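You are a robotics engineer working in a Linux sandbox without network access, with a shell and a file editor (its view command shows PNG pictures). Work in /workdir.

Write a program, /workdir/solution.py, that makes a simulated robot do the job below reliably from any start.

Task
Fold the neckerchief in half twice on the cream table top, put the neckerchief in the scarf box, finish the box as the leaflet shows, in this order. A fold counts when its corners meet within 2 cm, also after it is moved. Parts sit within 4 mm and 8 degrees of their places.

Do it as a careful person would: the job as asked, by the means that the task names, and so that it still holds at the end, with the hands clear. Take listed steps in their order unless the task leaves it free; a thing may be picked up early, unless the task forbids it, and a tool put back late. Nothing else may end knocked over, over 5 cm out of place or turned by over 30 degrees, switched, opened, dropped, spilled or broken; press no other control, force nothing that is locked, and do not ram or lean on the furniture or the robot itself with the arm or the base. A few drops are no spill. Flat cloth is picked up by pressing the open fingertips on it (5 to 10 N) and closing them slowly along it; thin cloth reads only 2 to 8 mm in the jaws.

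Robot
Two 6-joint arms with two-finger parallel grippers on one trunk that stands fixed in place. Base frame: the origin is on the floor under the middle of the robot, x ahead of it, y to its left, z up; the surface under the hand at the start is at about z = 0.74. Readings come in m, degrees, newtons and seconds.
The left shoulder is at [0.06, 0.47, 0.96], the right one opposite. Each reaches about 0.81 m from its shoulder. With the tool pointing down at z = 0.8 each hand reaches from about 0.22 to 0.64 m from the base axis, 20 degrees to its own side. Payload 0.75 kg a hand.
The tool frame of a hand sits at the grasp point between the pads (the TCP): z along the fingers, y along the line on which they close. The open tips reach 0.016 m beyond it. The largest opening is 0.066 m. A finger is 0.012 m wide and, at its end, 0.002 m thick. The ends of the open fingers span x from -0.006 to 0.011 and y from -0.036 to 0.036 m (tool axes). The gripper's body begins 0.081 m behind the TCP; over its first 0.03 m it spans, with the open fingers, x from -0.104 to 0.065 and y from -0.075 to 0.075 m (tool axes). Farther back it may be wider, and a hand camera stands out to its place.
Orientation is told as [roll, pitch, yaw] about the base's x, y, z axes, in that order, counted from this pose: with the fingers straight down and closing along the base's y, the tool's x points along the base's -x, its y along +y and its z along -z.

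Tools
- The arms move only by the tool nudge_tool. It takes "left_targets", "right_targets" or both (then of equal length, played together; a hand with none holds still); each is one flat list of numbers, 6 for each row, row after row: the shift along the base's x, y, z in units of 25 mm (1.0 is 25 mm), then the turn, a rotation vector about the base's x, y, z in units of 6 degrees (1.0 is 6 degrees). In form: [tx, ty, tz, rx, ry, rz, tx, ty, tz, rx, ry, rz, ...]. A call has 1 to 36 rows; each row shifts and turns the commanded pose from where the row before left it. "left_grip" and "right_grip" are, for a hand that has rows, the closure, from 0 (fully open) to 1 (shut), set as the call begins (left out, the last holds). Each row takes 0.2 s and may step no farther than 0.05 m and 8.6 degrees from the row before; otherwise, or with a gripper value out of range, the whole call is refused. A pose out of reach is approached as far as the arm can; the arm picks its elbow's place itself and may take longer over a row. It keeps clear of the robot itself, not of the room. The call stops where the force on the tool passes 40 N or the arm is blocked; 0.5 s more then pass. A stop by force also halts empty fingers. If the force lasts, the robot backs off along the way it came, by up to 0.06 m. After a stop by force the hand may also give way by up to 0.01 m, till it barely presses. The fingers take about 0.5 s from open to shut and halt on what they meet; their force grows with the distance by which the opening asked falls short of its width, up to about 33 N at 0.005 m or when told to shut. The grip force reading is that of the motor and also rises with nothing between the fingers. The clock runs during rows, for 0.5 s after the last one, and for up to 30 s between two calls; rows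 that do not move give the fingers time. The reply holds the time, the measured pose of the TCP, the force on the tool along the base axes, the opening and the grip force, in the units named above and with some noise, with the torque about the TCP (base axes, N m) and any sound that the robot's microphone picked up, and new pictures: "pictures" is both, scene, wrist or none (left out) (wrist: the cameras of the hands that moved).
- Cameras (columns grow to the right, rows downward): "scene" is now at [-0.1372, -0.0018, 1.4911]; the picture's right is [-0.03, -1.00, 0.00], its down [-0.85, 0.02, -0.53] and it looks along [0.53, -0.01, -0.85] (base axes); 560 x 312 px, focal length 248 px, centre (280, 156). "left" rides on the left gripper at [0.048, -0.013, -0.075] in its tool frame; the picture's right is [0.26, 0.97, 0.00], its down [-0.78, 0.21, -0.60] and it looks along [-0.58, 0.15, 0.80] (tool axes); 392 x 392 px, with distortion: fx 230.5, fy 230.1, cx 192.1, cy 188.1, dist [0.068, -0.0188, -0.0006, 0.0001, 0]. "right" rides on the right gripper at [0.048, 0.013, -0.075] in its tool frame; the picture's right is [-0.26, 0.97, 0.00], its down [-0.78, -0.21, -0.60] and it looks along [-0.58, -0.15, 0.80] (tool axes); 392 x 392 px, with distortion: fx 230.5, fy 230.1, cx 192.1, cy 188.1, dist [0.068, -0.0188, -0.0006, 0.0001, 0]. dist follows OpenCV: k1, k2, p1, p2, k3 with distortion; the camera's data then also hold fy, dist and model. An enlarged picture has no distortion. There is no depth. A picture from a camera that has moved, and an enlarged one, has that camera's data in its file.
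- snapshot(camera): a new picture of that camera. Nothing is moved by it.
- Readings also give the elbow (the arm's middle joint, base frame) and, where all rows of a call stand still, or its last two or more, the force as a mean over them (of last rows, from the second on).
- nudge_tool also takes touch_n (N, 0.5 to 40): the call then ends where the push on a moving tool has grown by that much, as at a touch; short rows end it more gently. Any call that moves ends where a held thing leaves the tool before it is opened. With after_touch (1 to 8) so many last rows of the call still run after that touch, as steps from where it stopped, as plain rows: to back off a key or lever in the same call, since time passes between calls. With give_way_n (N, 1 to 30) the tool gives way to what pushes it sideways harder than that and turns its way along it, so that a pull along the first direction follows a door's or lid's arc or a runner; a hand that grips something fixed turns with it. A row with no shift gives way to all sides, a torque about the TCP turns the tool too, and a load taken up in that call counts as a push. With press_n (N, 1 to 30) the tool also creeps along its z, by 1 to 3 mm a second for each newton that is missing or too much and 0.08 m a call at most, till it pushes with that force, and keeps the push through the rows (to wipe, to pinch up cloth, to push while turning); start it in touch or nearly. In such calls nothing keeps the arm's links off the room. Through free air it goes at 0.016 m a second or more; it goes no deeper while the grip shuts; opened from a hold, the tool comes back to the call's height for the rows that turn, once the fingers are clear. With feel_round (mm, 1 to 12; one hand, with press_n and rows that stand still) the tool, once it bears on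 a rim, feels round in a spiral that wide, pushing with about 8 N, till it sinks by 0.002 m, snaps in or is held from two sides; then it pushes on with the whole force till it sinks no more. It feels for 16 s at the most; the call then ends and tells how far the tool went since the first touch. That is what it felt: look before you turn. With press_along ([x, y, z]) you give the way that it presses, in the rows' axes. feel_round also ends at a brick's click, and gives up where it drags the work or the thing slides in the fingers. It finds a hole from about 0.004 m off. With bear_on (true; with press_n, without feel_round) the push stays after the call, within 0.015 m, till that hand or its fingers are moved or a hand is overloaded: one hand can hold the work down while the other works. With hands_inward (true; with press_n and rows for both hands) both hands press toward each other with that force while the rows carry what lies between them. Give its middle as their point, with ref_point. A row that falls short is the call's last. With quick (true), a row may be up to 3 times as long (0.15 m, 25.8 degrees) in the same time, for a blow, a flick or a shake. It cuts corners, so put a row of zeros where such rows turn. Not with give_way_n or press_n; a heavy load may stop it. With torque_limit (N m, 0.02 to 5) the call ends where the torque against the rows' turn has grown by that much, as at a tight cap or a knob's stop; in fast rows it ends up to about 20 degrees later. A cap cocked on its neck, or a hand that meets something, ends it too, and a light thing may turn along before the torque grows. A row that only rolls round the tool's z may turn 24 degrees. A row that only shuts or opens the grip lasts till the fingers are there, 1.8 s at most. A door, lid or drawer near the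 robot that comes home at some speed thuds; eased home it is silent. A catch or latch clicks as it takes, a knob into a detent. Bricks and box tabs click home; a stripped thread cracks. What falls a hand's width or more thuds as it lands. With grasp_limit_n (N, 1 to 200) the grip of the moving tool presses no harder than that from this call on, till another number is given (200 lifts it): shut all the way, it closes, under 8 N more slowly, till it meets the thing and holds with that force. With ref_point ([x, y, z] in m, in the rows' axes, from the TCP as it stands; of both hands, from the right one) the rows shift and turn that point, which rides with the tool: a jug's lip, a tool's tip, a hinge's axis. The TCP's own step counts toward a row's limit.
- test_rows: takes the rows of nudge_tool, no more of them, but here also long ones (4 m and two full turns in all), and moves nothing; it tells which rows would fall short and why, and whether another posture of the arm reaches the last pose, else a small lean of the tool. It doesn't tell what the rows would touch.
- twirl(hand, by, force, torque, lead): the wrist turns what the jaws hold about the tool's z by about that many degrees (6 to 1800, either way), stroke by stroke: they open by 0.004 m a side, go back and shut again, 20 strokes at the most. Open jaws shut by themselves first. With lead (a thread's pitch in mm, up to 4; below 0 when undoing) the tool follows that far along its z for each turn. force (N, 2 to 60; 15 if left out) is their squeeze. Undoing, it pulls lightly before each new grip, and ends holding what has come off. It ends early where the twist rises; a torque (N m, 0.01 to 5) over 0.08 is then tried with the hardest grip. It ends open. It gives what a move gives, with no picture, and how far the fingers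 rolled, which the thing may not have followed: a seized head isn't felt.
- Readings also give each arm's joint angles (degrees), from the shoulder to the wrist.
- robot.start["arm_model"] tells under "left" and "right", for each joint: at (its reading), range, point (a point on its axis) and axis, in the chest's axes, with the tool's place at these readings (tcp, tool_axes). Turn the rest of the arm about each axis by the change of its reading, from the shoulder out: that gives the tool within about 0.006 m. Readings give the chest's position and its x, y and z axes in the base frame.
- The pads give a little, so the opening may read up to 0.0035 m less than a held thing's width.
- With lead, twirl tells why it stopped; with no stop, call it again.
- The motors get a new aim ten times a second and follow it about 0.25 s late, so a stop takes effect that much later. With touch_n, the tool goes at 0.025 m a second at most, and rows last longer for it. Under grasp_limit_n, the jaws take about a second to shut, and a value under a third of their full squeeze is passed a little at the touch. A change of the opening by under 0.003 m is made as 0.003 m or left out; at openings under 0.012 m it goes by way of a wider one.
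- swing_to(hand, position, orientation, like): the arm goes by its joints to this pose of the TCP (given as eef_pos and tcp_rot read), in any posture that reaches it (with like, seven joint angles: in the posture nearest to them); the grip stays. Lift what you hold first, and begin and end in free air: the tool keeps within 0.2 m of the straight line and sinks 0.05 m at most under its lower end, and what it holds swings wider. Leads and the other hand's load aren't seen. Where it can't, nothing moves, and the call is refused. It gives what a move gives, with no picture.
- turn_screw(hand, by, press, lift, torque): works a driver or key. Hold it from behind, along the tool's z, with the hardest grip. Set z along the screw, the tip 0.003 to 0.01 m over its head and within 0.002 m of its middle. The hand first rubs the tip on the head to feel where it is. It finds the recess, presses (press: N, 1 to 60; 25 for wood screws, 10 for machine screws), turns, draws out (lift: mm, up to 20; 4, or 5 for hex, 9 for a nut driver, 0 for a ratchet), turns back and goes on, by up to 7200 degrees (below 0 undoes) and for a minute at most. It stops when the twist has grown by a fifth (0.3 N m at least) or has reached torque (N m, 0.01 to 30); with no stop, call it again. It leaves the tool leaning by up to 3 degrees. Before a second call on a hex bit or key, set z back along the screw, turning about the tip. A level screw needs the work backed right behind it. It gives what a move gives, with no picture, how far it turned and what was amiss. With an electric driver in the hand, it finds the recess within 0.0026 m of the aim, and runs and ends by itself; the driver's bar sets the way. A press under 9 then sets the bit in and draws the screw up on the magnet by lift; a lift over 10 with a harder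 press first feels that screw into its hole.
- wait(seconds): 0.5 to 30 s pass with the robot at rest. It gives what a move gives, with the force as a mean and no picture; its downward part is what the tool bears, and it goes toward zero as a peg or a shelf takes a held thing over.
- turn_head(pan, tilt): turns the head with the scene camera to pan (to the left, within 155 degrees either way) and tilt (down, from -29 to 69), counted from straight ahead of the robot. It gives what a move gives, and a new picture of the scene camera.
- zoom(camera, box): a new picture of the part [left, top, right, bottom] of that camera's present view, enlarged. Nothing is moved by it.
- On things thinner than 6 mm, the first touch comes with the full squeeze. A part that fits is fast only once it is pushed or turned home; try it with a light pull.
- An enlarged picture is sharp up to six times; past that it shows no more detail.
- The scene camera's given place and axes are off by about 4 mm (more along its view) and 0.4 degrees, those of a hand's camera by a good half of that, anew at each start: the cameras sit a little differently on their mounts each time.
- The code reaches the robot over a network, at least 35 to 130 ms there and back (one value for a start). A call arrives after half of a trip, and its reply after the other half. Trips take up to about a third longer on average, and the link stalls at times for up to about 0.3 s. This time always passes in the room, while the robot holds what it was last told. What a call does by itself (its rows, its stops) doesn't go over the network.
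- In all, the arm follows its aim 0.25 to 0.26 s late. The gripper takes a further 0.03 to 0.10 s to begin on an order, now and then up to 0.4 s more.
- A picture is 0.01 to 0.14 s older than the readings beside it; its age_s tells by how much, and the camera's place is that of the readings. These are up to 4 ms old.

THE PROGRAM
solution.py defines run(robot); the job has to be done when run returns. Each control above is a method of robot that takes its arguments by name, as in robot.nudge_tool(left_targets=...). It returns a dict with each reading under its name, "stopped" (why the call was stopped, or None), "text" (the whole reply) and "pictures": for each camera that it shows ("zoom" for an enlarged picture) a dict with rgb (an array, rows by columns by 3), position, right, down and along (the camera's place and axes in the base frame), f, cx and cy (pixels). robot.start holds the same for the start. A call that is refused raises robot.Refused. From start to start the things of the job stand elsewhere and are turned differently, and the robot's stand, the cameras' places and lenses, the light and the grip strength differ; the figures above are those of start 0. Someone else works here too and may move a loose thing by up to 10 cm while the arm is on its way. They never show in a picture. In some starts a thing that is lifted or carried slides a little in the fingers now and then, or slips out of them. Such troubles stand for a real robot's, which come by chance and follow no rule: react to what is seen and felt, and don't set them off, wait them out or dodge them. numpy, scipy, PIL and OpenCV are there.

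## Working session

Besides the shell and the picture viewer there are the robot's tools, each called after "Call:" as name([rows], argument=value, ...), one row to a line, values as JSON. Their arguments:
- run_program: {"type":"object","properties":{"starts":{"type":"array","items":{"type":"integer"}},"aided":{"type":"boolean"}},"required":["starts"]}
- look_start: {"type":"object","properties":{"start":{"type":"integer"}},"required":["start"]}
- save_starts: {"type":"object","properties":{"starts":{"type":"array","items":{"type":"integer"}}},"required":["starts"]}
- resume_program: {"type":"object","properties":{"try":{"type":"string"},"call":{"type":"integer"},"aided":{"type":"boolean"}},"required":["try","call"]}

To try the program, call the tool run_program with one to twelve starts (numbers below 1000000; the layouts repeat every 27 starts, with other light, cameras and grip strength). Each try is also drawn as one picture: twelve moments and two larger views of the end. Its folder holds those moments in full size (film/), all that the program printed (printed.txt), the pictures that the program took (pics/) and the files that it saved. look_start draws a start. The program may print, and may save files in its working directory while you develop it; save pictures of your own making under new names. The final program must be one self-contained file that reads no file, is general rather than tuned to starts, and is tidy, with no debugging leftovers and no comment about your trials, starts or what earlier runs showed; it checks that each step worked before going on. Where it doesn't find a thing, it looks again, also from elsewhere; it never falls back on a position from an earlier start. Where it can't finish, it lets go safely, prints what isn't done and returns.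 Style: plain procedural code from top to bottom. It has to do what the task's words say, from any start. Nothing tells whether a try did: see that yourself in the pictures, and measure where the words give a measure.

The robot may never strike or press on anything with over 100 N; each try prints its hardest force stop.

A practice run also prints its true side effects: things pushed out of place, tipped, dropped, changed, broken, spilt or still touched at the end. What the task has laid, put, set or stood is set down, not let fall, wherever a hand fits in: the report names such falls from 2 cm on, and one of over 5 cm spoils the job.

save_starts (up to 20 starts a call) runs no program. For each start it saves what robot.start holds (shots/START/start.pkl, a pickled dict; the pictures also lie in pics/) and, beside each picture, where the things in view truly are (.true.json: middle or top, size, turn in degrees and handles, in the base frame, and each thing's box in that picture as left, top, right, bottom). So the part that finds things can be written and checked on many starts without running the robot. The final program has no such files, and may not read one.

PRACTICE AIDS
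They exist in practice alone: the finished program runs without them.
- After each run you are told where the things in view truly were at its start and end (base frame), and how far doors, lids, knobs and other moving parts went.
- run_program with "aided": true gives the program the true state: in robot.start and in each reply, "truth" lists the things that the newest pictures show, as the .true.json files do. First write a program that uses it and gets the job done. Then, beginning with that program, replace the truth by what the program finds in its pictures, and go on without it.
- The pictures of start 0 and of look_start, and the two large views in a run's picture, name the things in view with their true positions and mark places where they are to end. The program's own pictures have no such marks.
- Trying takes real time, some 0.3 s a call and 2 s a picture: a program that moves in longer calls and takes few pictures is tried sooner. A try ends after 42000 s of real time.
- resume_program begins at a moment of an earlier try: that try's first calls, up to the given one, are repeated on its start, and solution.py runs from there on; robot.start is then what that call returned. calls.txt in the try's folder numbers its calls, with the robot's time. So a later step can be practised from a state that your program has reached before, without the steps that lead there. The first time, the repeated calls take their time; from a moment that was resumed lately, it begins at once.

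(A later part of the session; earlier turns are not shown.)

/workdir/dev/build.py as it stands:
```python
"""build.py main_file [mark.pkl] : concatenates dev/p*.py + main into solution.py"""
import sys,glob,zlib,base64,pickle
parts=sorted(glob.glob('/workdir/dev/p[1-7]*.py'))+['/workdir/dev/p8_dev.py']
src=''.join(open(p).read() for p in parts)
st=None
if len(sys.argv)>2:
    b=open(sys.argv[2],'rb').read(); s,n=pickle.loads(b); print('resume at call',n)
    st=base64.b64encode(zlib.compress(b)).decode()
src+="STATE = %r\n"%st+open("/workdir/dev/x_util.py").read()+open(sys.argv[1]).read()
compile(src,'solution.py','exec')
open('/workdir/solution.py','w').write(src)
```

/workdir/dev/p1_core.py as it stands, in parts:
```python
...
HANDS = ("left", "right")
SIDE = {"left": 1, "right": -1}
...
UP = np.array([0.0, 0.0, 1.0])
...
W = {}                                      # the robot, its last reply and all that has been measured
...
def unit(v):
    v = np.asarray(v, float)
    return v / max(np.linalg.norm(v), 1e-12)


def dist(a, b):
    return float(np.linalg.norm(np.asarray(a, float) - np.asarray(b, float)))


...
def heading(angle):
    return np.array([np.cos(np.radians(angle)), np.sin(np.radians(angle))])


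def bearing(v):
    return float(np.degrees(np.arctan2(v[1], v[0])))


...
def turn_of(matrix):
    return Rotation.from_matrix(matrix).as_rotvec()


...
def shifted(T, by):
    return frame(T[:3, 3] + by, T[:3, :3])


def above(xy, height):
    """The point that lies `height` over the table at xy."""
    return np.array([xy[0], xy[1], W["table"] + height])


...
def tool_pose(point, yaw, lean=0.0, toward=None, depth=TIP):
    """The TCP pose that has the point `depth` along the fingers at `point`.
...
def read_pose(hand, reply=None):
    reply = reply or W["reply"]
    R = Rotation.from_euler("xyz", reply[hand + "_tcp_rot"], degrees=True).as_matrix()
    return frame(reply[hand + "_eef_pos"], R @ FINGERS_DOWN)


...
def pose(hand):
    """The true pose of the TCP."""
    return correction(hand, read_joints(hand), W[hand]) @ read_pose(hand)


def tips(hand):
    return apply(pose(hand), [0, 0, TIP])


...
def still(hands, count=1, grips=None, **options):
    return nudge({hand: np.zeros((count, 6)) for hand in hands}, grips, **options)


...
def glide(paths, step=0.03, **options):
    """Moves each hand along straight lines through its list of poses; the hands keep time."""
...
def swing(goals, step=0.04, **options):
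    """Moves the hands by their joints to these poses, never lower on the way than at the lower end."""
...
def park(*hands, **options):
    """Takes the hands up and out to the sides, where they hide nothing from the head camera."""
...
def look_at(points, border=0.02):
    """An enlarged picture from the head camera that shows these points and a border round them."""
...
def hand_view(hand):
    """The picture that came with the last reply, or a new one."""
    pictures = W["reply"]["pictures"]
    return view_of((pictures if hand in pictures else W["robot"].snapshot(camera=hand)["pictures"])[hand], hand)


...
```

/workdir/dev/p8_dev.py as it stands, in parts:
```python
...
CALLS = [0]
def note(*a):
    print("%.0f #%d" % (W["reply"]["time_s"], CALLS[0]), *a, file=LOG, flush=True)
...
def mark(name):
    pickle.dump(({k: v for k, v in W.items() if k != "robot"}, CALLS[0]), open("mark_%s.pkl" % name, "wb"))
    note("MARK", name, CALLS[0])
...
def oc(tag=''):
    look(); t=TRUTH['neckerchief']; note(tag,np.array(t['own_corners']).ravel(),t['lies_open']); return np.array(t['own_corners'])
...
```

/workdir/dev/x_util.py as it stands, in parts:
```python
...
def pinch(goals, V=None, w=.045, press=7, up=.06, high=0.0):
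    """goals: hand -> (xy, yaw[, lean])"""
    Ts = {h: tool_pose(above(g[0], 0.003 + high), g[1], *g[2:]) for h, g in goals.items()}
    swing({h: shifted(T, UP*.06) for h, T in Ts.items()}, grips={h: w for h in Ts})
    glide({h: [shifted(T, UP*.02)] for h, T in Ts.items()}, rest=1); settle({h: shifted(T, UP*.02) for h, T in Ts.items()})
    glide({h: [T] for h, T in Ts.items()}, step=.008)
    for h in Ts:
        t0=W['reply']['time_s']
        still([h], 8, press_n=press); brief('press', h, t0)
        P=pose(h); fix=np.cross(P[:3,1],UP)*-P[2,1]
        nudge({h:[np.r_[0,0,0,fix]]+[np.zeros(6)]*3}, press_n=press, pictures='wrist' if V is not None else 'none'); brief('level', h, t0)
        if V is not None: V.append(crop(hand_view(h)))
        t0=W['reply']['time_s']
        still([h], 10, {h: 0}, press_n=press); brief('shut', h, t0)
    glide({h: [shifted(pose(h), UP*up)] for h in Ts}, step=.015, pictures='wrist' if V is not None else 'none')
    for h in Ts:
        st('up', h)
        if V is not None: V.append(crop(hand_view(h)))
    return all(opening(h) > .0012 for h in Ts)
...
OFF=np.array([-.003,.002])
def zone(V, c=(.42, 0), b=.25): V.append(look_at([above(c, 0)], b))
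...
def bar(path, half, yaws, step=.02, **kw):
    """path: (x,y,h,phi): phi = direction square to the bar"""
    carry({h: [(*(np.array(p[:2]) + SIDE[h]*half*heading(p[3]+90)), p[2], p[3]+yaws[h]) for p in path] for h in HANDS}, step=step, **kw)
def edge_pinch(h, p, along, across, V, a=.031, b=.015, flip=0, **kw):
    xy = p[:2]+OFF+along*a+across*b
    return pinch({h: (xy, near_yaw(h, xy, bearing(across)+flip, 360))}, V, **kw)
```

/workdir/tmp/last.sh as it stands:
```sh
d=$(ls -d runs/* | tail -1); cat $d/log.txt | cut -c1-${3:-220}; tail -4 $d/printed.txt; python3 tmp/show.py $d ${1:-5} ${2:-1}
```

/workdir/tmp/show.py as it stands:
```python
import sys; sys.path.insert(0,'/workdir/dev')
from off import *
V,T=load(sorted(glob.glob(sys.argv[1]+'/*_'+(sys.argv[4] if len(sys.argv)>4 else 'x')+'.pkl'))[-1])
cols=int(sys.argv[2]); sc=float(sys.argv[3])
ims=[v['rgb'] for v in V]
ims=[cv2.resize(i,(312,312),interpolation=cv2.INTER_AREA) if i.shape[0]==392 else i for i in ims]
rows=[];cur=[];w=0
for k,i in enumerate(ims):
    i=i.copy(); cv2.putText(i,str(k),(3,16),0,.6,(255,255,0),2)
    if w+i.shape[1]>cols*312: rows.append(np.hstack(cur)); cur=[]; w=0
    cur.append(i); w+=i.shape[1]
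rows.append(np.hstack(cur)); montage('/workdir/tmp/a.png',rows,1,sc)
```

View /workdir/tmp/a.png

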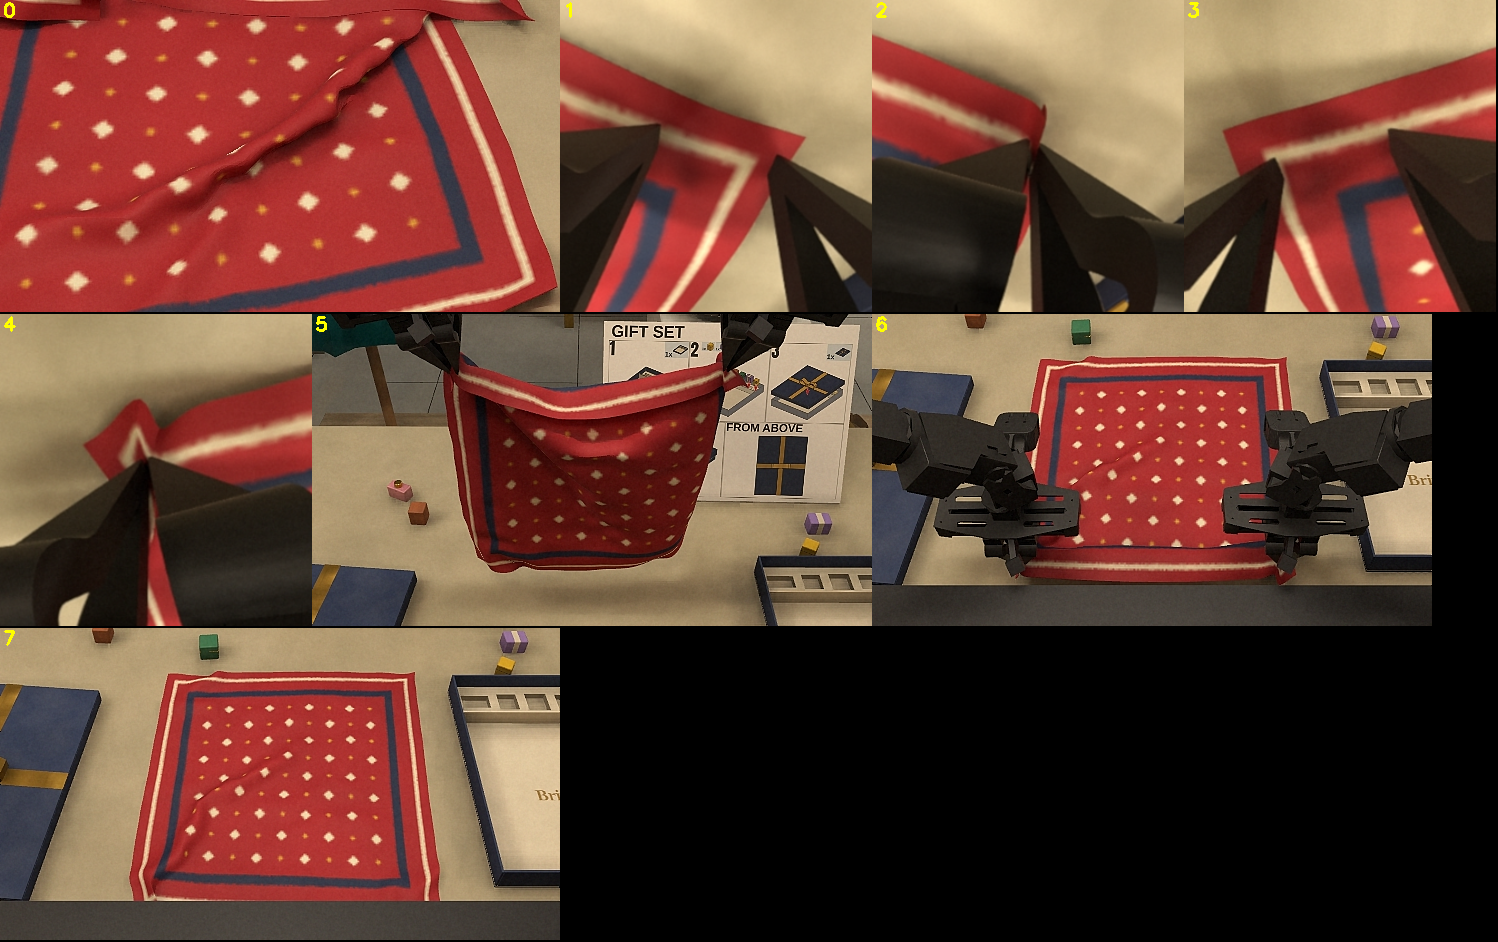

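```bash
cd /workdir
cat > dev/m_x.py <<'E'
@guarded
def run(V):
    Y={'left':0,'right':0}
    bar([(.6,0,.40,0),(.59,0,.36,0),(.30,0,.07,0),(.275,0,.02,0)],.145,Y,rest=3); oc('laid')
    still(HANDS,3,{h:.066 for h in HANDS}); oc('open')
    glide({h:[shifted(pose(h),[0,SIDE[h]*.04,.004+.74-tips(h)[2]]),shifted(pose(h),[0,SIDE[h]*.05,.06])] for h in HANDS},step=.01)
    park(*HANDS); c=oc('flat'); zone(V); note([dist(c[i],c[i-1]) for i in range(4)])
    mark('flat')
    e=unit(c[3,:2]-c[0,:2]); n=np.array([-e[1],e[0]])
    ok=edge_pinch('left',c[0],n,e,V,up=.02); c=oc()
    ok&=edge_pinch('right',c[3],n,-e,V,up=.02); oc()
    if not ok: return
    Y={'left':-90,'right':90}
    bar([(.3,0,.15,0),(.3,0,.40,0)],.172,Y,rest=5); oc('hang'); V.append(look_at([[.3,-.25,1.2],[.3,.25,1.2],[.3,0,.75]]))
    st('l','left'); st('r','right'); mark('hang4')
    bar([(.25,0,.38,0),(.25,0,.34,0),(.47,0,.15,0)],.172,Y,rest=3); c=oc('half'); zone(V); mark('half')
    m=(c[1,:2]+c[2,:2])/2+OFF; phi=bearing(c[1,:2]-c[2,:2])-90; g=m+heading(phi)*.053
    bar([(.42,m[1],.13,phi),(g[0]+.03,g[1],.04,phi),(*g,.02,phi)],.172,Y,rest=3); oc('over'); zone(V); st('l','left'); st('r','right'); mark('over')
    still(HANDS,3,{h:.066 for h in HANDS}); oc('open')
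    glide({h:[shifted(pose(h),UP*.07)] for h in HANDS},step=.015)
    park(*HANDS); c=oc('fold'); zone(V,b=.15); note(c[0]-c[1],c[3]-c[2]); mark('fold')
E
python3 dev/build.py dev/m_x.py runs/021_start1/mark_hang3.pkl
```

```text
resume at call 123
```

Call:
resume_program(try="runs/021_start1", call=123, aided=true)

```text
start 1: the program ran to its end; ended at 313 s after 43 calls; force stops 0; side effects: none; picture: runs/022_start1/film.png
truly, at the start (base frame, m): neckerchief middle [0.411, -0.02, 0.761], its own corners [[0.378, 0.086, 0.741], [0.364, -0.036, 0.741], [0.48, -0.151, 0.741], [0.441, 0.03, 0.741]], 25% lying open; cream table top top [0.56, 0.0, 0.74], turned -90.0 degrees; scarf box top [0.359, -0.385, 0.744], turned -90.0 degrees; scarf box lid middle [0.38, 0.41, 0.766], turned -95.0 degrees; scent bottle middle [0.721, 0.333, 0.756], turned -116.0 degrees; cedar block middle [0.661, 0.289, 0.755], turned 177.0 degrees; ring case middle [0.594, 0.123, 0.755], turned 52.0 degrees; guest soap middle [0.64, -0.383, 0.754], turned 91.0 degrees; lip balm middle [0.58, -0.354, 0.754], turned -31.0 degrees
truly, at the end (base frame, m): neckerchief middle [0.346, -0.024, 0.745], its own corners [[0.325, 0.157, 0.741], [0.281, 0.148, 0.741], [0.206, -0.204, 0.741], [0.271, -0.202, 0.742]], 53% lying open; cream table top top [0.56, 0.0, 0.74], turned -90.0 degrees; scarf box top [0.359, -0.385, 0.744], turned -90.0 degrees; scarf box lid middle [0.38, 0.41, 0.766], turned -95.0 degrees; scent bottle middle [0.721, 0.333, 0.756], turned -116.0 degrees; cedar block middle [0.661, 0.289, 0.755], turned 177.0 degrees; ring case middle [0.627, 0.112, 0.755], turned 94.0 degrees; guest soap middle [0.64, -0.383, 0.754], turned 91.0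 degrees; lip balm middle [0.58, -0.354, 0.754], turned -31.0 degrees; scarf box middle [0.39, -0.385, 0.76], turned -90.0 degrees
```

```bash
cd /workdir && sh tmp/last.sh 5 1
```

```text
242 #126 laid [ 0.261  0.157  0.752  0.62   0.156  0.763  0.622 -0.217  0.745  0.266 -0.174  0.75 ] 0.88
244 #128 open [ 0.239  0.171  0.743  0.62   0.157  0.763  0.622 -0.217  0.745  0.233 -0.192  0.741] 0.95
252 #132 flat [ 0.247  0.195  0.741  0.621  0.156  0.762  0.622 -0.217  0.745  0.232 -0.192  0.741] 0.96
252 #133 [0.3872905885765881, 0.37661386060526236, 0.37338853758518087, 0.39082093086220443]
252 #133 MARK flat 133
262 #138 press dt 2.2 z 0.7407 tilt 0.4 -0.6 fz 6.9 w 0.0448 F 0.7
263 #139 level dt 3.7 z 0.7408 tilt 0.4 -0.7 fz 11.5 w 0.0445 F 0.1
270 #140 shut dt 7.0 z 0.7407 tilt 0.5 -1.1 fz 10.2 w 0.002 F 23.8
272 #141 up [0.275 0.178 0.75 ] [3.3, -4.5, -4.4] 0.002 24.8
272 #142  [ 0.266  0.193  0.741  0.622  0.17   0.741  0.621 -0.211  0.745  0.232 -0.192  0.741] 0.94
280 #146 press dt 2.3 z 0.7409 tilt -0.0 0.4 fz 11.0 w 0.0445 F 0.1
282 #147 level dt 3.7 z 0.7409 tilt -0.0 0.4 fz 10.6 w 0.0445 F 0.1
287 #148 shut dt 5.3 z 0.7408 tilt -0.1 -0.1 fz 10.3 w 0.0021 F 24.1
288 #149 up [ 0.258 -0.179  0.749] [3.8, 3.9, -5.5] 0.002 24.2
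288 #150  [ 0.266  0.193  0.741  0.622  0.17   0.741  0.607 -0.218  0.745  0.249 -0.19   0.741] 0.93
294 #152 hang [ 0.299  0.18   1.125  0.321  0.18   0.794  0.278 -0.202  0.796  0.298 -0.179  1.129] 0.11
294 #153 l [0.302 0.167 1.142] [-5.5, 8.4, -8.4] 0.002 23.8
294 #153 r [ 0.301 -0.167  1.142] [-6.8, -7.7, -8.3] 0.002 24.0
294 #153 MARK hang4 153
300 #155 half [ 0.462  0.186  0.871  0.277  0.15   0.741  0.231 -0.202  0.741  0.463 -0.187  0.874] 0.63
300 #156 MARK half 156
304 #158 over [ 0.326  0.159  0.742  0.281  0.148  0.741  0.206 -0.204  0.741  0.283 -0.212  0.753] 0.53
304 #159 l [0.329 0.144 0.758] [6.6, -7.4, -5.2] 0.002 24.0
304 #159 r [ 0.286 -0.201  0.767] [1.6, 0.6, 2.5] 0.002 23.8
304 #159 MARK over 159
306 #161 open [ 0.325  0.157  0.741  0.281  0.148  0.741  0.206 -0.204  0.741  0.271 -0.202  0.742] 0.53
313 #165 fold [ 0.325  0.157  0.741  0.281  0.148  0.741  0.206 -0.204  0.741  0.271 -0.202  0.742] 0.53
313 #166 [0.044 0.009 0.   ] [0.065 0.002 0.001]
313 #166 MARK fold 166
```

View /workdir/tmp/a.png

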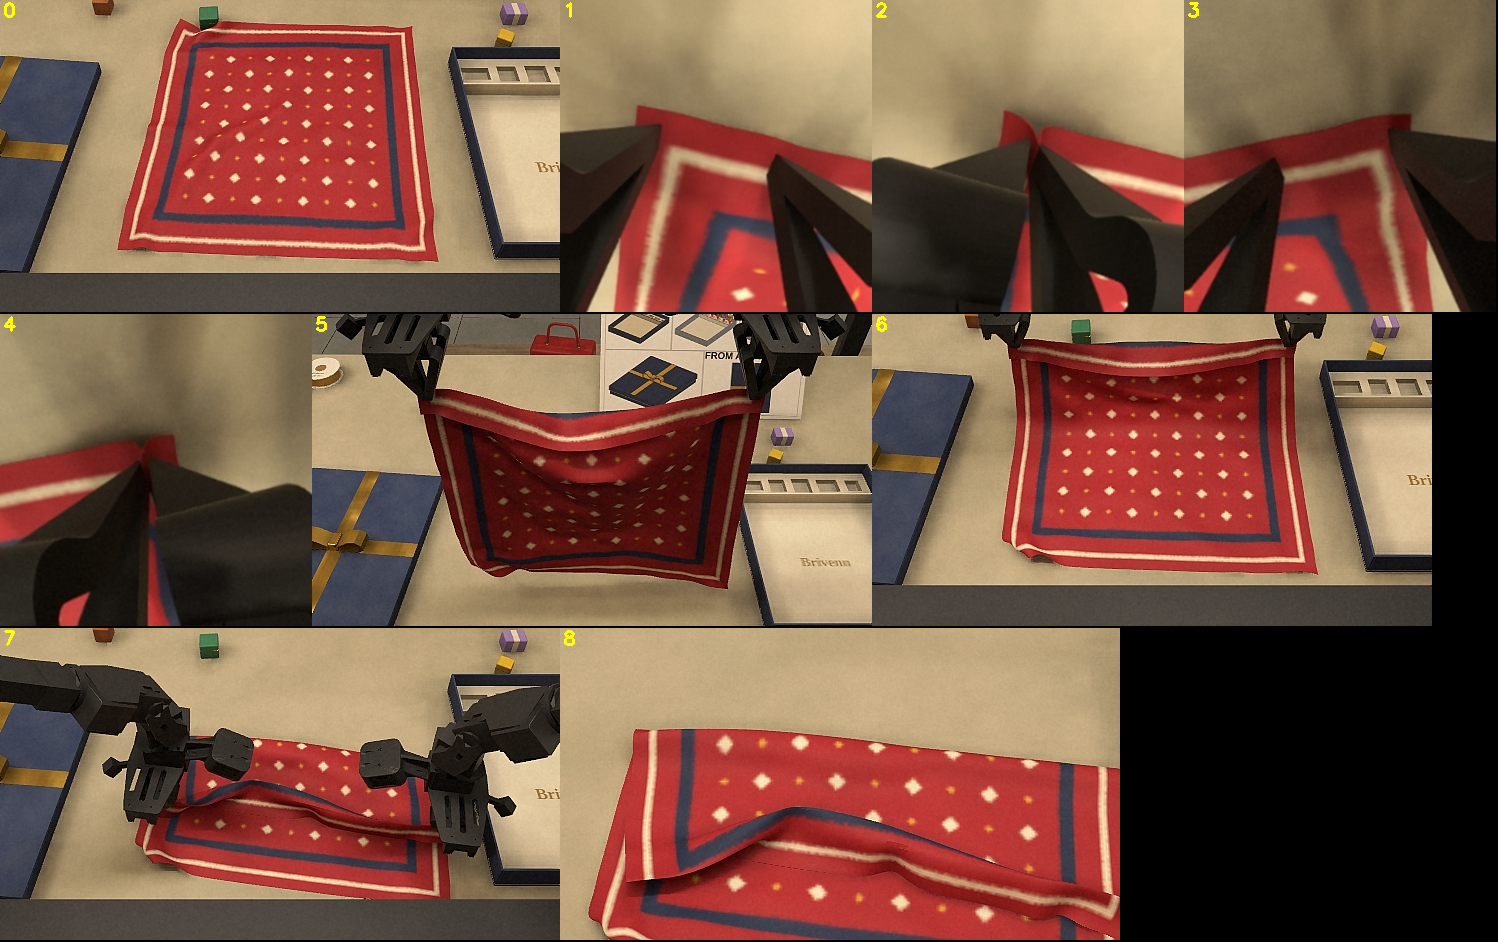

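```bash
cd /workdir && cat > dev/m_x.py <<'E'
@guarded
def run(V):
    c=oc(); V.append(look_at([c[1]+[0,-.04,0]],.04))
    for h,T in (('left',tool_pose(above([.56,.11],.05),0,20)),('left',tool_pose(above([.58,.11],.05),-70,20))):
        swing({h:shifted(T,UP*.08)},grips={h:.066}); glide({h:[T]},rest=3,pictures='wrist'); V.append(hand_view(h))
E
python3 dev/build.py dev/m_x.py runs/021_start1/mark_flat.pkl
```

```text
resume at call 133
```

Call:
resume_program(try="runs/021_start1", call=133, aided=true)

```text
start 1: the program ran to its end; ended at 263 s after 6 calls; force stops 0; side effects: none; picture: runs/023_start1/film.png
truly, at the start (base frame, m): neckerchief middle [0.411, -0.02, 0.761], its own corners [[0.378, 0.086, 0.741], [0.364, -0.036, 0.741], [0.48, -0.151, 0.741], [0.441, 0.03, 0.741]], 25% lying open; cream table top top [0.56, 0.0, 0.74], turned -90.0 degrees; scarf box top [0.359, -0.385, 0.744], turned -90.0 degrees; scarf box lid middle [0.38, 0.41, 0.766], turned -95.0 degrees; scent bottle middle [0.721, 0.333, 0.756], turned -116.0 degrees; cedar block middle [0.661, 0.289, 0.755], turned 177.0 degrees; ring case middle [0.594, 0.123, 0.755], turned 52.0 degrees; guest soap middle [0.64, -0.383, 0.754], turned 91.0 degrees; lip balm middle [0.58, -0.354, 0.754], turned -31.0 degrees
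truly, at the end (base frame, m): neckerchief middle [0.39, -0.011, 0.742], its own corners [[0.198, 0.165, 0.741], [0.582, 0.174, 0.741], [0.582, -0.215, 0.745], [0.193, -0.192, 0.741]], 95% lying open; cream table top top [0.56, 0.0, 0.74], turned -90.0 degrees; scarf box top [0.359, -0.385, 0.744], turned -90.0 degrees; scarf box lid middle [0.38, 0.41, 0.766], turned -95.0 degrees; scent bottle middle [0.721, 0.333, 0.756], turned -116.0 degrees; cedar block middle [0.661, 0.289, 0.755], turned 177.0 degrees; ring case middle [0.627, 0.112, 0.755], turned 94.0 degrees; guest soap middle [0.64, -0.383, 0.754], turned 91.0 degrees; lip balm middle [0.58, -0.354, 0.754], turned -31.0 degrees; leaflet middle [0.802, -0.232, 0.873], turned -91.0 degrees; scarf box middle [0.39, -0.385, 0.76], turned -90.0 degrees
```

```bash
cd /workdir && sh tmp/last.sh 5 1.3
```

```text
251 #134  [ 0.198  0.165  0.741  0.582  0.174  0.741  0.582 -0.215  0.745  0.193 -0.192  0.741] 0.95
```

View /workdir/tmp/a.png

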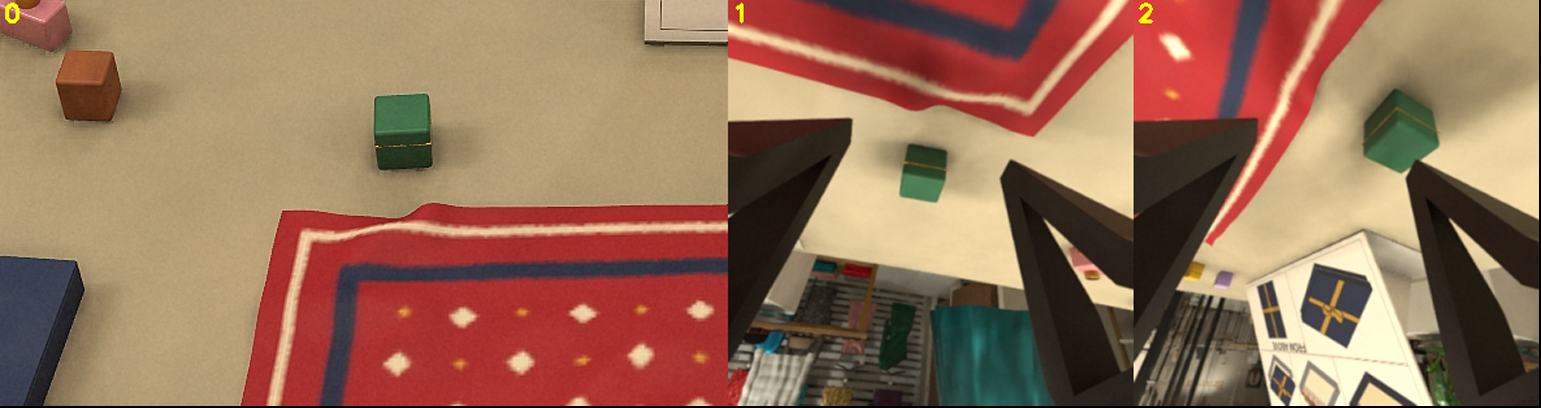

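```bash
cd /workdir && sed -i 's/still(\[h\], 10, {h: 0}, press_n=press); brief/still([h], 10, {h: 0}, press_n=press, grasp_limit_n=LIMIT[0]); brief/' dev/x_util.py && echo "LIMIT=[8]" >> dev/x_util.py && cat > dev/m_x.py <<'E'
@guarded
def run(V):
    c=oc()
    e=unit(c[3,:2]-c[0,:2]); n=np.array([-e[1],e[0]])
    ok=edge_pinch('left',c[0],e,n,V,b=.011,up=.02); c=oc()
    glide({'left':[shifted(pose('left'),np.r_[e*.025,0.01])]},step=.01); c=oc()
    ok&=edge_pinch('right',c[3],-e,n,V,b=.011,up=.02); oc()
    if not ok: return
    Y={'left':0,'right':0}
    bar([(.3,0,.15,0)],.135,Y,rest=3); mark('held')
    for half in np.arange(.14,.175,.005):
        bar([(.3,0,.15,0)],half,Y,rest=3); V.append(look_at([[.3,-.17,.89],[.3,.17,.89]],.03))
        r=W['reply']; note('%.3f'%(2*half),'%.3f'%dist(tips('left'),tips('right')),[(r[h+'_ft_force'][1],r[h+'_grip_width'],r[h+'_gripper_force']) for h in HANDS])
E
python3 dev/build.py dev/m_x.py runs/022_start1/mark_flat.pkl
```

```text
resume at call 133
```

Call:
resume_program(try="runs/022_start1", call=133, aided=true)

```text
start 1: the program ran to its end; ended at 285 s after 20 calls; force stops 0; side effects: neckerchief is still touched; picture: runs/024_start1/film.png
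truly, at the start (base frame, m): neckerchief middle [0.411, -0.02, 0.761], its own corners [[0.378, 0.086, 0.741], [0.364, -0.036, 0.741], [0.48, -0.151, 0.741], [0.441, 0.03, 0.741]], 25% lying open; cream table top top [0.56, 0.0, 0.74], turned -90.0 degrees; scarf box top [0.359, -0.385, 0.744], turned -90.0 degrees; scarf box lid middle [0.38, 0.41, 0.766], turned -95.0 degrees; scent bottle middle [0.721, 0.333, 0.756], turned -116.0 degrees; cedar block middle [0.661, 0.289, 0.755], turned 177.0 degrees; ring case middle [0.594, 0.123, 0.755], turned 52.0 degrees; guest soap middle [0.64, -0.383, 0.754], turned 91.0 degrees; lip balm middle [0.58, -0.354, 0.754], turned -31.0 degrees
truly, at the end (base frame, m): neckerchief middle [0.426, 0.0, 0.743], its own corners [[0.245, 0.152, 0.748], [0.622, 0.156, 0.764], [0.607, -0.213, 0.745], [0.219, -0.172, 0.741]], 93% lying open; cream table top top [0.56, 0.0, 0.74], turned -90.0 degrees; scarf box top [0.359, -0.385, 0.744], turned -90.0 degrees; scarf box lid middle [0.38, 0.41, 0.766], turned -95.0 degrees; scent bottle middle [0.721, 0.333, 0.756], turned -116.0 degrees; cedar block middle [0.661, 0.289, 0.755], turned 177.0 degrees; ring case middle [0.627, 0.112, 0.755], turned 94.0 degrees; guest soap middle [0.64, -0.383, 0.754], turned 91.0 degrees; lip balm middle [0.58, -0.354, 0.754], turned -31.0 degrees; scarf box middle [0.39, -0.385, 0.76], turned -90.0 degrees
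```

```bash
cd /workdir && sh tmp/last.sh 6 .8
```

```text
252 #134  [ 0.247  0.195  0.741  0.621  0.156  0.762  0.622 -0.217  0.745  0.232 -0.192  0.741] 0.96
262 #139 press dt 2.2 z 0.7404 tilt -0.1 0.0 fz 7.2 w 0.0445 F 0.1
264 #140 level dt 3.7 z 0.7403 tilt -0.2 -0.1 fz 11.4 w 0.0447 F 0.1
270 #141 shut dt 5.8 z 0.7404 tilt -0.2 -0.2 fz 10.6 w 0.0021 F 7.8
271 #142 up [0.252 0.17  0.749] [2.5, -4.2, -5.7] 0.0021 7.4
271 #143  [ 0.244  0.183  0.741  0.625  0.156  0.759  0.609 -0.214  0.745  0.221 -0.173  0.741] 0.95
272 #145  [ 0.244  0.153  0.747  0.623  0.156  0.764  0.607 -0.213  0.745  0.219 -0.172  0.741] 0.93
278 #148 !! nudge_tool None ["right hand out of reach, approached as far as the arm can: row 3 (row 3: the arm would meet the robot's body; short by 0.006 m and 0.0 degrees)"]
279 #149 !! nudge_tool None ["right hand out of reach, approached as far as the arm can: row 1 (row 1: the arm would meet the robot's body; short by 0.0 m and 0.0 degrees)"]
280 #149 press dt 0.8 z 0.7500 tilt 0.1 0.0 fz 3.8 w 0.0445 F 0.1
280 #150 !! nudge_tool None ["right hand out of reach, approached as far as the arm can: row 1 (row 1: the arm would meet the robot's body; short by 0.0 m and 0.0 degrees)"]
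281 #150 level dt 1.7 z 0.7487 tilt 0.0 0.0 fz 3.3 w 0.0445 F 0.0
281 #151 !! nudge_tool None ["right hand out of reach, approached as far as the arm can: row 2 (row 2: the arm would meet the robot's body; short by 0.0 m and 0.0 degrees)"]
284 #151 shut dt 3.4 z 0.7472 tilt -0.1 0.1 fz 3.0 w 0.0008 F 0.0
285 #152 up [ 0.226 -0.146  0.758] [1.0, 3.1, -4.9] 0.0008 0.0
285 #153  [ 0.245  0.152  0.748  0.622  0.156  0.764  0.607 -0.213  0.745  0.219 -0.172  0.741] 0.93
```

View /workdir/tmp/a.png

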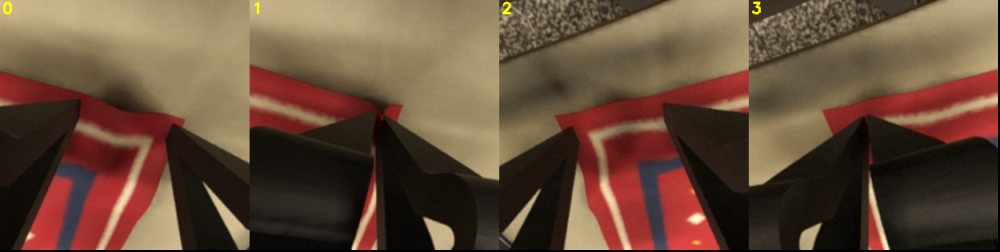

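```bash
cd /workdir && python3 - <<'E'
s=open('dev/x_util.py').read()
s=s.replace("flip=0, **kw):","flip=0, lean=0, **kw):").replace("bearing(across)+flip, 360))}","bearing(across)+flip, 360), lean)}")
open('dev/x_util.py','w').write(s)
s=open('dev/m_x.py').read()
s=s.replace("b=.011,up=.02); oc()","b=.011,up=.02,lean=-12); oc()")
s=s.replace("    c=oc()\n    e=unit","""    h='right'; P=read_pose(h)
    for y in (-.15,):
      for yaw,lean in ((0,0),(45,0),(90,0),(135,0),(180,0),(-45,0),(0,-15),(0,15),(90,20)):
        best=None
        for x in np.arange(.27,.17,-.008):
            T=tool_pose(above([x,y],0),yaw,lean); U=shifted(T,UP*.1)
            rows=[np.r_[(U[:3,3]-P[:3,3])/.025,np.degrees(turn_of(U[:3,:3]@P[:3,:3].T))/6],[0,0,-4,0,0,0]]
            t=W['robot']._r.test_rows(right_targets=np.ravel(rows).tolist())['text']
            if 'short' in t and 'body' in t: break
            best=x
        note(y,yaw,lean,best,t[:100])
    c=oc()
    e=unit""")
open('dev/m_x.py','w').write(s)
E
python3 dev/build.py dev/m_x.py runs/022_start1/mark_flat.pkl
```

```text
resume at call 133
```

Call:
resume_program(try="runs/022_start1", call=133, aided=true)

```text
start 1: the program ran to its end; ended at 313 s after 95 calls; force stops 0; side effects: neckerchief is still touched; picture: runs/025_start1/film.png
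truly, at the start (base frame, m): neckerchief middle [0.411, -0.02, 0.761], its own corners [[0.378, 0.086, 0.741], [0.364, -0.036, 0.741], [0.48, -0.151, 0.741], [0.441, 0.03, 0.741]], 25% lying open; cream table top top [0.56, 0.0, 0.74], turned -90.0 degrees; scarf box top [0.359, -0.385, 0.744], turned -90.0 degrees; scarf box lid middle [0.38, 0.41, 0.766], turned -95.0 degrees; scent bottle middle [0.721, 0.333, 0.756], turned -116.0 degrees; cedar block middle [0.661, 0.289, 0.755], turned 177.0 degrees; ring case middle [0.594, 0.123, 0.755], turned 52.0 degrees; guest soap middle [0.64, -0.383, 0.754], turned 91.0 degrees; lip balm middle [0.58, -0.354, 0.754], turned -31.0 degrees
truly, at the end (base frame, m): neckerchief middle [0.423, -0.008, 0.789], its own corners [[0.285, 0.16, 0.876], [0.605, 0.172, 0.741], [0.59, -0.214, 0.745], [0.289, -0.152, 0.876]], 77% lying open; cream table top top [0.56, 0.0, 0.74], turned -90.0 degrees; scarf box top [0.359, -0.385, 0.744], turned -90.0 degrees; scarf box lid middle [0.38, 0.41, 0.766], turned -95.0 degrees; ring case middle [0.627, 0.112, 0.755], turned 94.0 degrees; guest soap middle [0.64, -0.383, 0.754], turned 91.0 degrees; lip balm middle [0.58, -0.354, 0.754], turned -31.0 degrees; scarf box middle [0.39, -0.385, 0.76], turned -90.0 degrees
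```

```bash
cd /workdir && sh tmp/last.sh 6 .8 150; tail -3 runs/025*/calls.txt
```

```text
252 #133 -0.15 0 0 0.21399999999999997 right hand would fall short: row 2 (row 2: the arm would meet the robot's body; short by 0.02 m and 
252 #133 -0.15 45 0 0.246 right hand would fall short: row 2 (row 2: the arm would meet the robot's body; short by 0.025 m and
252 #133 -0.15 90 0 0.246 right hand would fall short: row 2 (row 2: the arm would meet the robot's body; short by 0.017 m and
252 #133 -0.15 135 0 0.238 right hand would fall short: row 2 (row 2: the arm would meet the robot's body; short by 0.033 m and
252 #133 -0.15 180 0 0.20599999999999996 right hand would fall short: row 2 (row 2: the arm would meet the robot's body; short by 0.03 m and 
252 #133 -0.15 -45 0 0.246 right hand would fall short: row 2 (row 2: the arm would meet the robot's body; short by 0.019 m and
252 #133 -0.15 0 -15 0.18999999999999995 right hand would fall short: row 2 (row 2: the arm would meet the robot's body; short by 0.085 m and
252 #133 -0.15 0 15 0.27 right hand would fall short: row 2 (row 2: the arm would meet the robot's body; short by 0.011 m and
252 #133 -0.15 90 20 0.254 right hand would fall short: row 2 (row 2: the arm would meet the robot's body; short by 0.009 m and
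252 #134  [ 0.247  0.195  0.741  0.621  0.156  0.762  0.622 -0.217  0.745  0.232 -0.192  0.741] 0.96
272 #141 press dt 2.2 z 0.7408 tilt -0.6 -0.4 fz 5.7 w 0.0448 F 0.2
273 #142 level dt 3.6 z 0.7408 tilt -0.3 -0.6 fz 11.4 w 0.0445 F 0.1
279 #143 shut dt 5.9 z 0.7405 tilt -0.4 -0.7 fz 9.2 w 0.0023 F 7.9
280 #144 up [0.256 0.166 0.75 ] [2.4, -3.7, -4.7] 0.0023 7.8
280 #145  [ 0.245  0.179  0.741  0.624  0.156  0.76   0.612 -0.215  0.745  0.223 -0.175  0.741] 0.94
282 #147  [ 0.245  0.148  0.749  0.623  0.156  0.762  0.612 -0.215  0.745  0.223 -0.175  0.741] 0.93
291 #151 press dt 2.2 z 0.7413 tilt 0.4 12.0 fz 8.2 w 0.0445 F 0.0
292 #152 level dt 3.7 z 0.7413 tilt 0.4 12.2 fz 10.3 w 0.0443 F 0.1
298 #153 shut dt 5.6 z 0.7413 tilt -0.1 12.0 fz 11.2 w 0.0022 F 7.7
299 #154 up [ 0.23  -0.147  0.75 ] [3.7, 4.7, -5.4] 0.0021 7.4
299 #155  [ 0.246  0.145  0.749  0.62   0.156  0.765  0.613 -0.217  0.745  0.222 -0.161  0.741] 0.93
302 #156 MARK held 156
303 #158 0.280 0.273 [(-6.7, 0.0023, 7.8), (9.1, 0.0021, 7.2)]
305 #160 0.290 0.289 [(-8.7, 0.0023, 7.3), (8.5, 0.0021, 7.6)]
306 #162 0.300 0.300 [(-9.0, 0.0023, 7.2), (2.0, 0.0022, 7.2)]
308 #164 0.310 0.303 [(-11.6, 0.0023, 7.6), (10.6, 0.0022, 8.0)]
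310 #166 0.320 0.307 [(-14.6, 0.0023, 8.3), (14.4, 0.0022, 7.7)]
311 #168 0.330 0.311 [(-20.4, 0.0025, 7.7), (19.9, 0.0023, 7.8)]
313 #170 0.340 0.319 [(-25.5, 0.0069, 9.9), (24.4, 0.0054, 9.9)]
226 311.3 s zoom
227 312.8 s nudge_tool
228 312.9 s zoom
```

View /workdir/tmp/a.png

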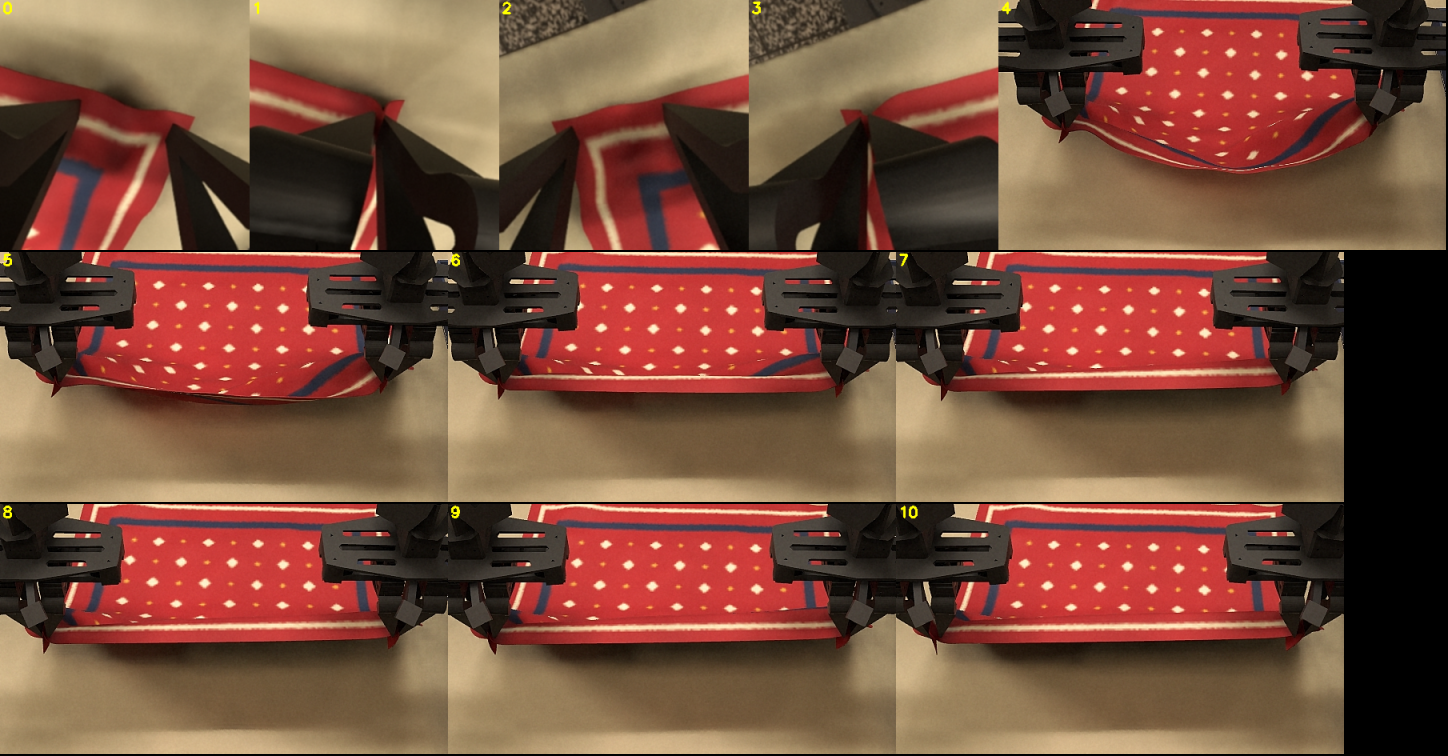

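```bash
cd /workdir
cat > dev/m_x.py <<'E'
@guarded
def run(V):
    CALLS[0]=214
    Y={'left':0,'right':0}; H=.151
    bar([(.3,0,.15,0),(.28,0,.42,0)],H,Y,rest=5); oc('hang'); V.append(look_at([[.3,-.25,1.2],[.3,.25,1.2],[.3,0,.75]]))
    st('l','left'); st('r','right')
    bar([(.25,0,.40,0),(.50,0,.19,0)],H,Y,rest=3); c=oc('half'); zone(V); mark('half')
    m=(c[1,:2]+c[2,:2])/2+OFF; phi=bearing(c[1,:2]-c[2,:2])-90; g=m+heading(phi)*.011; u=heading(phi)
    bar([(*(g+u*.18),.19,phi),(*(g+u*.03),.06,phi),(*g,.025,phi)],H,Y,rest=3); oc('over'); zone(V); st('l','left'); st('r','right'); mark('over')
    bar([(*g,.008,phi)],H,Y,rest=2); st('l','left'); st('r','right'); oc('down')
    still(HANDS,3,{h:.05 for h in HANDS}); oc('open')
    glide({h:[shifted(pose(h),[0,SIDE[h]*.06,.006+.74-tips(h)[2]]),shifted(pose(h),[0,SIDE[h]*.065,.06])] for h in HANDS},step=.01)
    park(*HANDS); c=oc('fold'); zone(V,(.36,0),b=.19); note(c[0]-c[1],c[3]-c[2]); mark('fold')
E
python3 dev/build.py dev/m_x.py runs/025_start1/mark_held.pkl; sed -n 212,216p runs/025*/calls.txt
```

```text
resume at call 156
212 298.9 s nudge_tool
213 299.0 s snapshot
214 301.9 s nudge_tool
215 303.3 s nudge_tool
216 303.4 s zoom
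```

Call:
resume_program(try="runs/025_start1", call=214, aided=true)

```text
start 1: the program ran to its end; ended at 330 s after 18 calls; force stops 0; side effects: none; picture: runs/026_start1/film.png
truly, at the start (base frame, m): neckerchief middle [0.411, -0.02, 0.761], its own corners [[0.378, 0.086, 0.741], [0.364, -0.036, 0.741], [0.48, -0.151, 0.741], [0.441, 0.03, 0.741]], 25% lying open; cream table top top [0.56, 0.0, 0.74], turned -90.0 degrees; scarf box top [0.359, -0.385, 0.744], turned -90.0 degrees; scarf box lid middle [0.38, 0.41, 0.766], turned -95.0 degrees; scent bottle middle [0.721, 0.333, 0.756], turned -116.0 degrees; cedar block middle [0.661, 0.289, 0.755], turned 177.0 degrees; ring case middle [0.594, 0.123, 0.755], turned 52.0 degrees; guest soap middle [0.64, -0.383, 0.754], turned 91.0 degrees; lip balm middle [0.58, -0.354, 0.754], turned -31.0 degrees
truly, at the end (base frame, m): neckerchief middle [0.417, 0.002, 0.742], its own corners [[0.313, 0.199, 0.742], [0.322, 0.196, 0.741], [0.333, -0.202, 0.741], [0.345, -0.156, 0.742]], 51% lying open; cream table top top [0.56, 0.0, 0.74], turned -90.0 degrees; scarf box top [0.363, -0.405, 0.744], turned -88.0 degrees; scarf box lid middle [0.38, 0.41, 0.766], turned -95.0 degrees; scent bottle middle [0.721, 0.333, 0.756], turned -116.0 degrees; cedar block middle [0.661, 0.289, 0.755], turned 177.0 degrees; ring case middle [0.627, 0.112, 0.755], turned 94.0 degrees; guest soap middle [0.64, -0.383, 0.754], turned 91.0 degrees; lip balm middle [0.58, -0.354, 0.754], turned -31.0 degrees; scarf box middle [0.393, -0.404, 0.76], turned -88.0 degrees
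```

```bash
cd /workdir && sh tmp/last.sh 4 1.2 150
```

```text
307 #216 hang [ 0.277  0.157  1.154  0.332  0.162  0.806  0.312 -0.211  0.823  0.284 -0.144  1.151] 0.13
307 #217 l [0.288 0.147 1.168] [-5.2, 10.2, -10.0] 0.0023 7.7
307 #217 r [ 0.286 -0.148  1.169] [-6.4, -9.1, -9.5] 0.0021 7.2
312 #219 half [ 0.482  0.151  0.911  0.313  0.165  0.741  0.347 -0.22   0.741  0.49  -0.149  0.908] 0.5
312 #220 MARK half 220
317 #222 over [ 0.317  0.134  0.759  0.317  0.166  0.741  0.345 -0.221  0.741  0.35  -0.178  0.748] 0.48
317 #223 l [0.329 0.127 0.774] [2.8, -3.5, 3.3] 0.0023 7.2
317 #223 r [ 0.353 -0.175  0.768] [4.6, 5.8, -1.9] 0.0021 6.9
317 #223 MARK over 223
318 #224 l [0.322 0.127 0.746] [-3.7, 2.8, 2.2] 0.0023 7.7
318 #224 r [ 0.351 -0.174  0.752] [-1.8, -0.4, 2.5] 0.0021 7.7
318 #225 down [ 0.309  0.141  0.741  0.318  0.17   0.741  0.348 -0.223  0.741  0.356 -0.179  0.741] 0.49
321 #227 open [ 0.307  0.153  0.741  0.318  0.17   0.741  0.347 -0.223  0.741  0.354 -0.179  0.742] 0.5
329 #231 fold [ 0.313  0.199  0.742  0.322  0.196  0.741  0.333 -0.202  0.741  0.345 -0.156  0.742] 0.51
329 #232 [-0.009  0.003  0.001] [0.012 0.046 0.001]
329 #232 MARK fold 232
```

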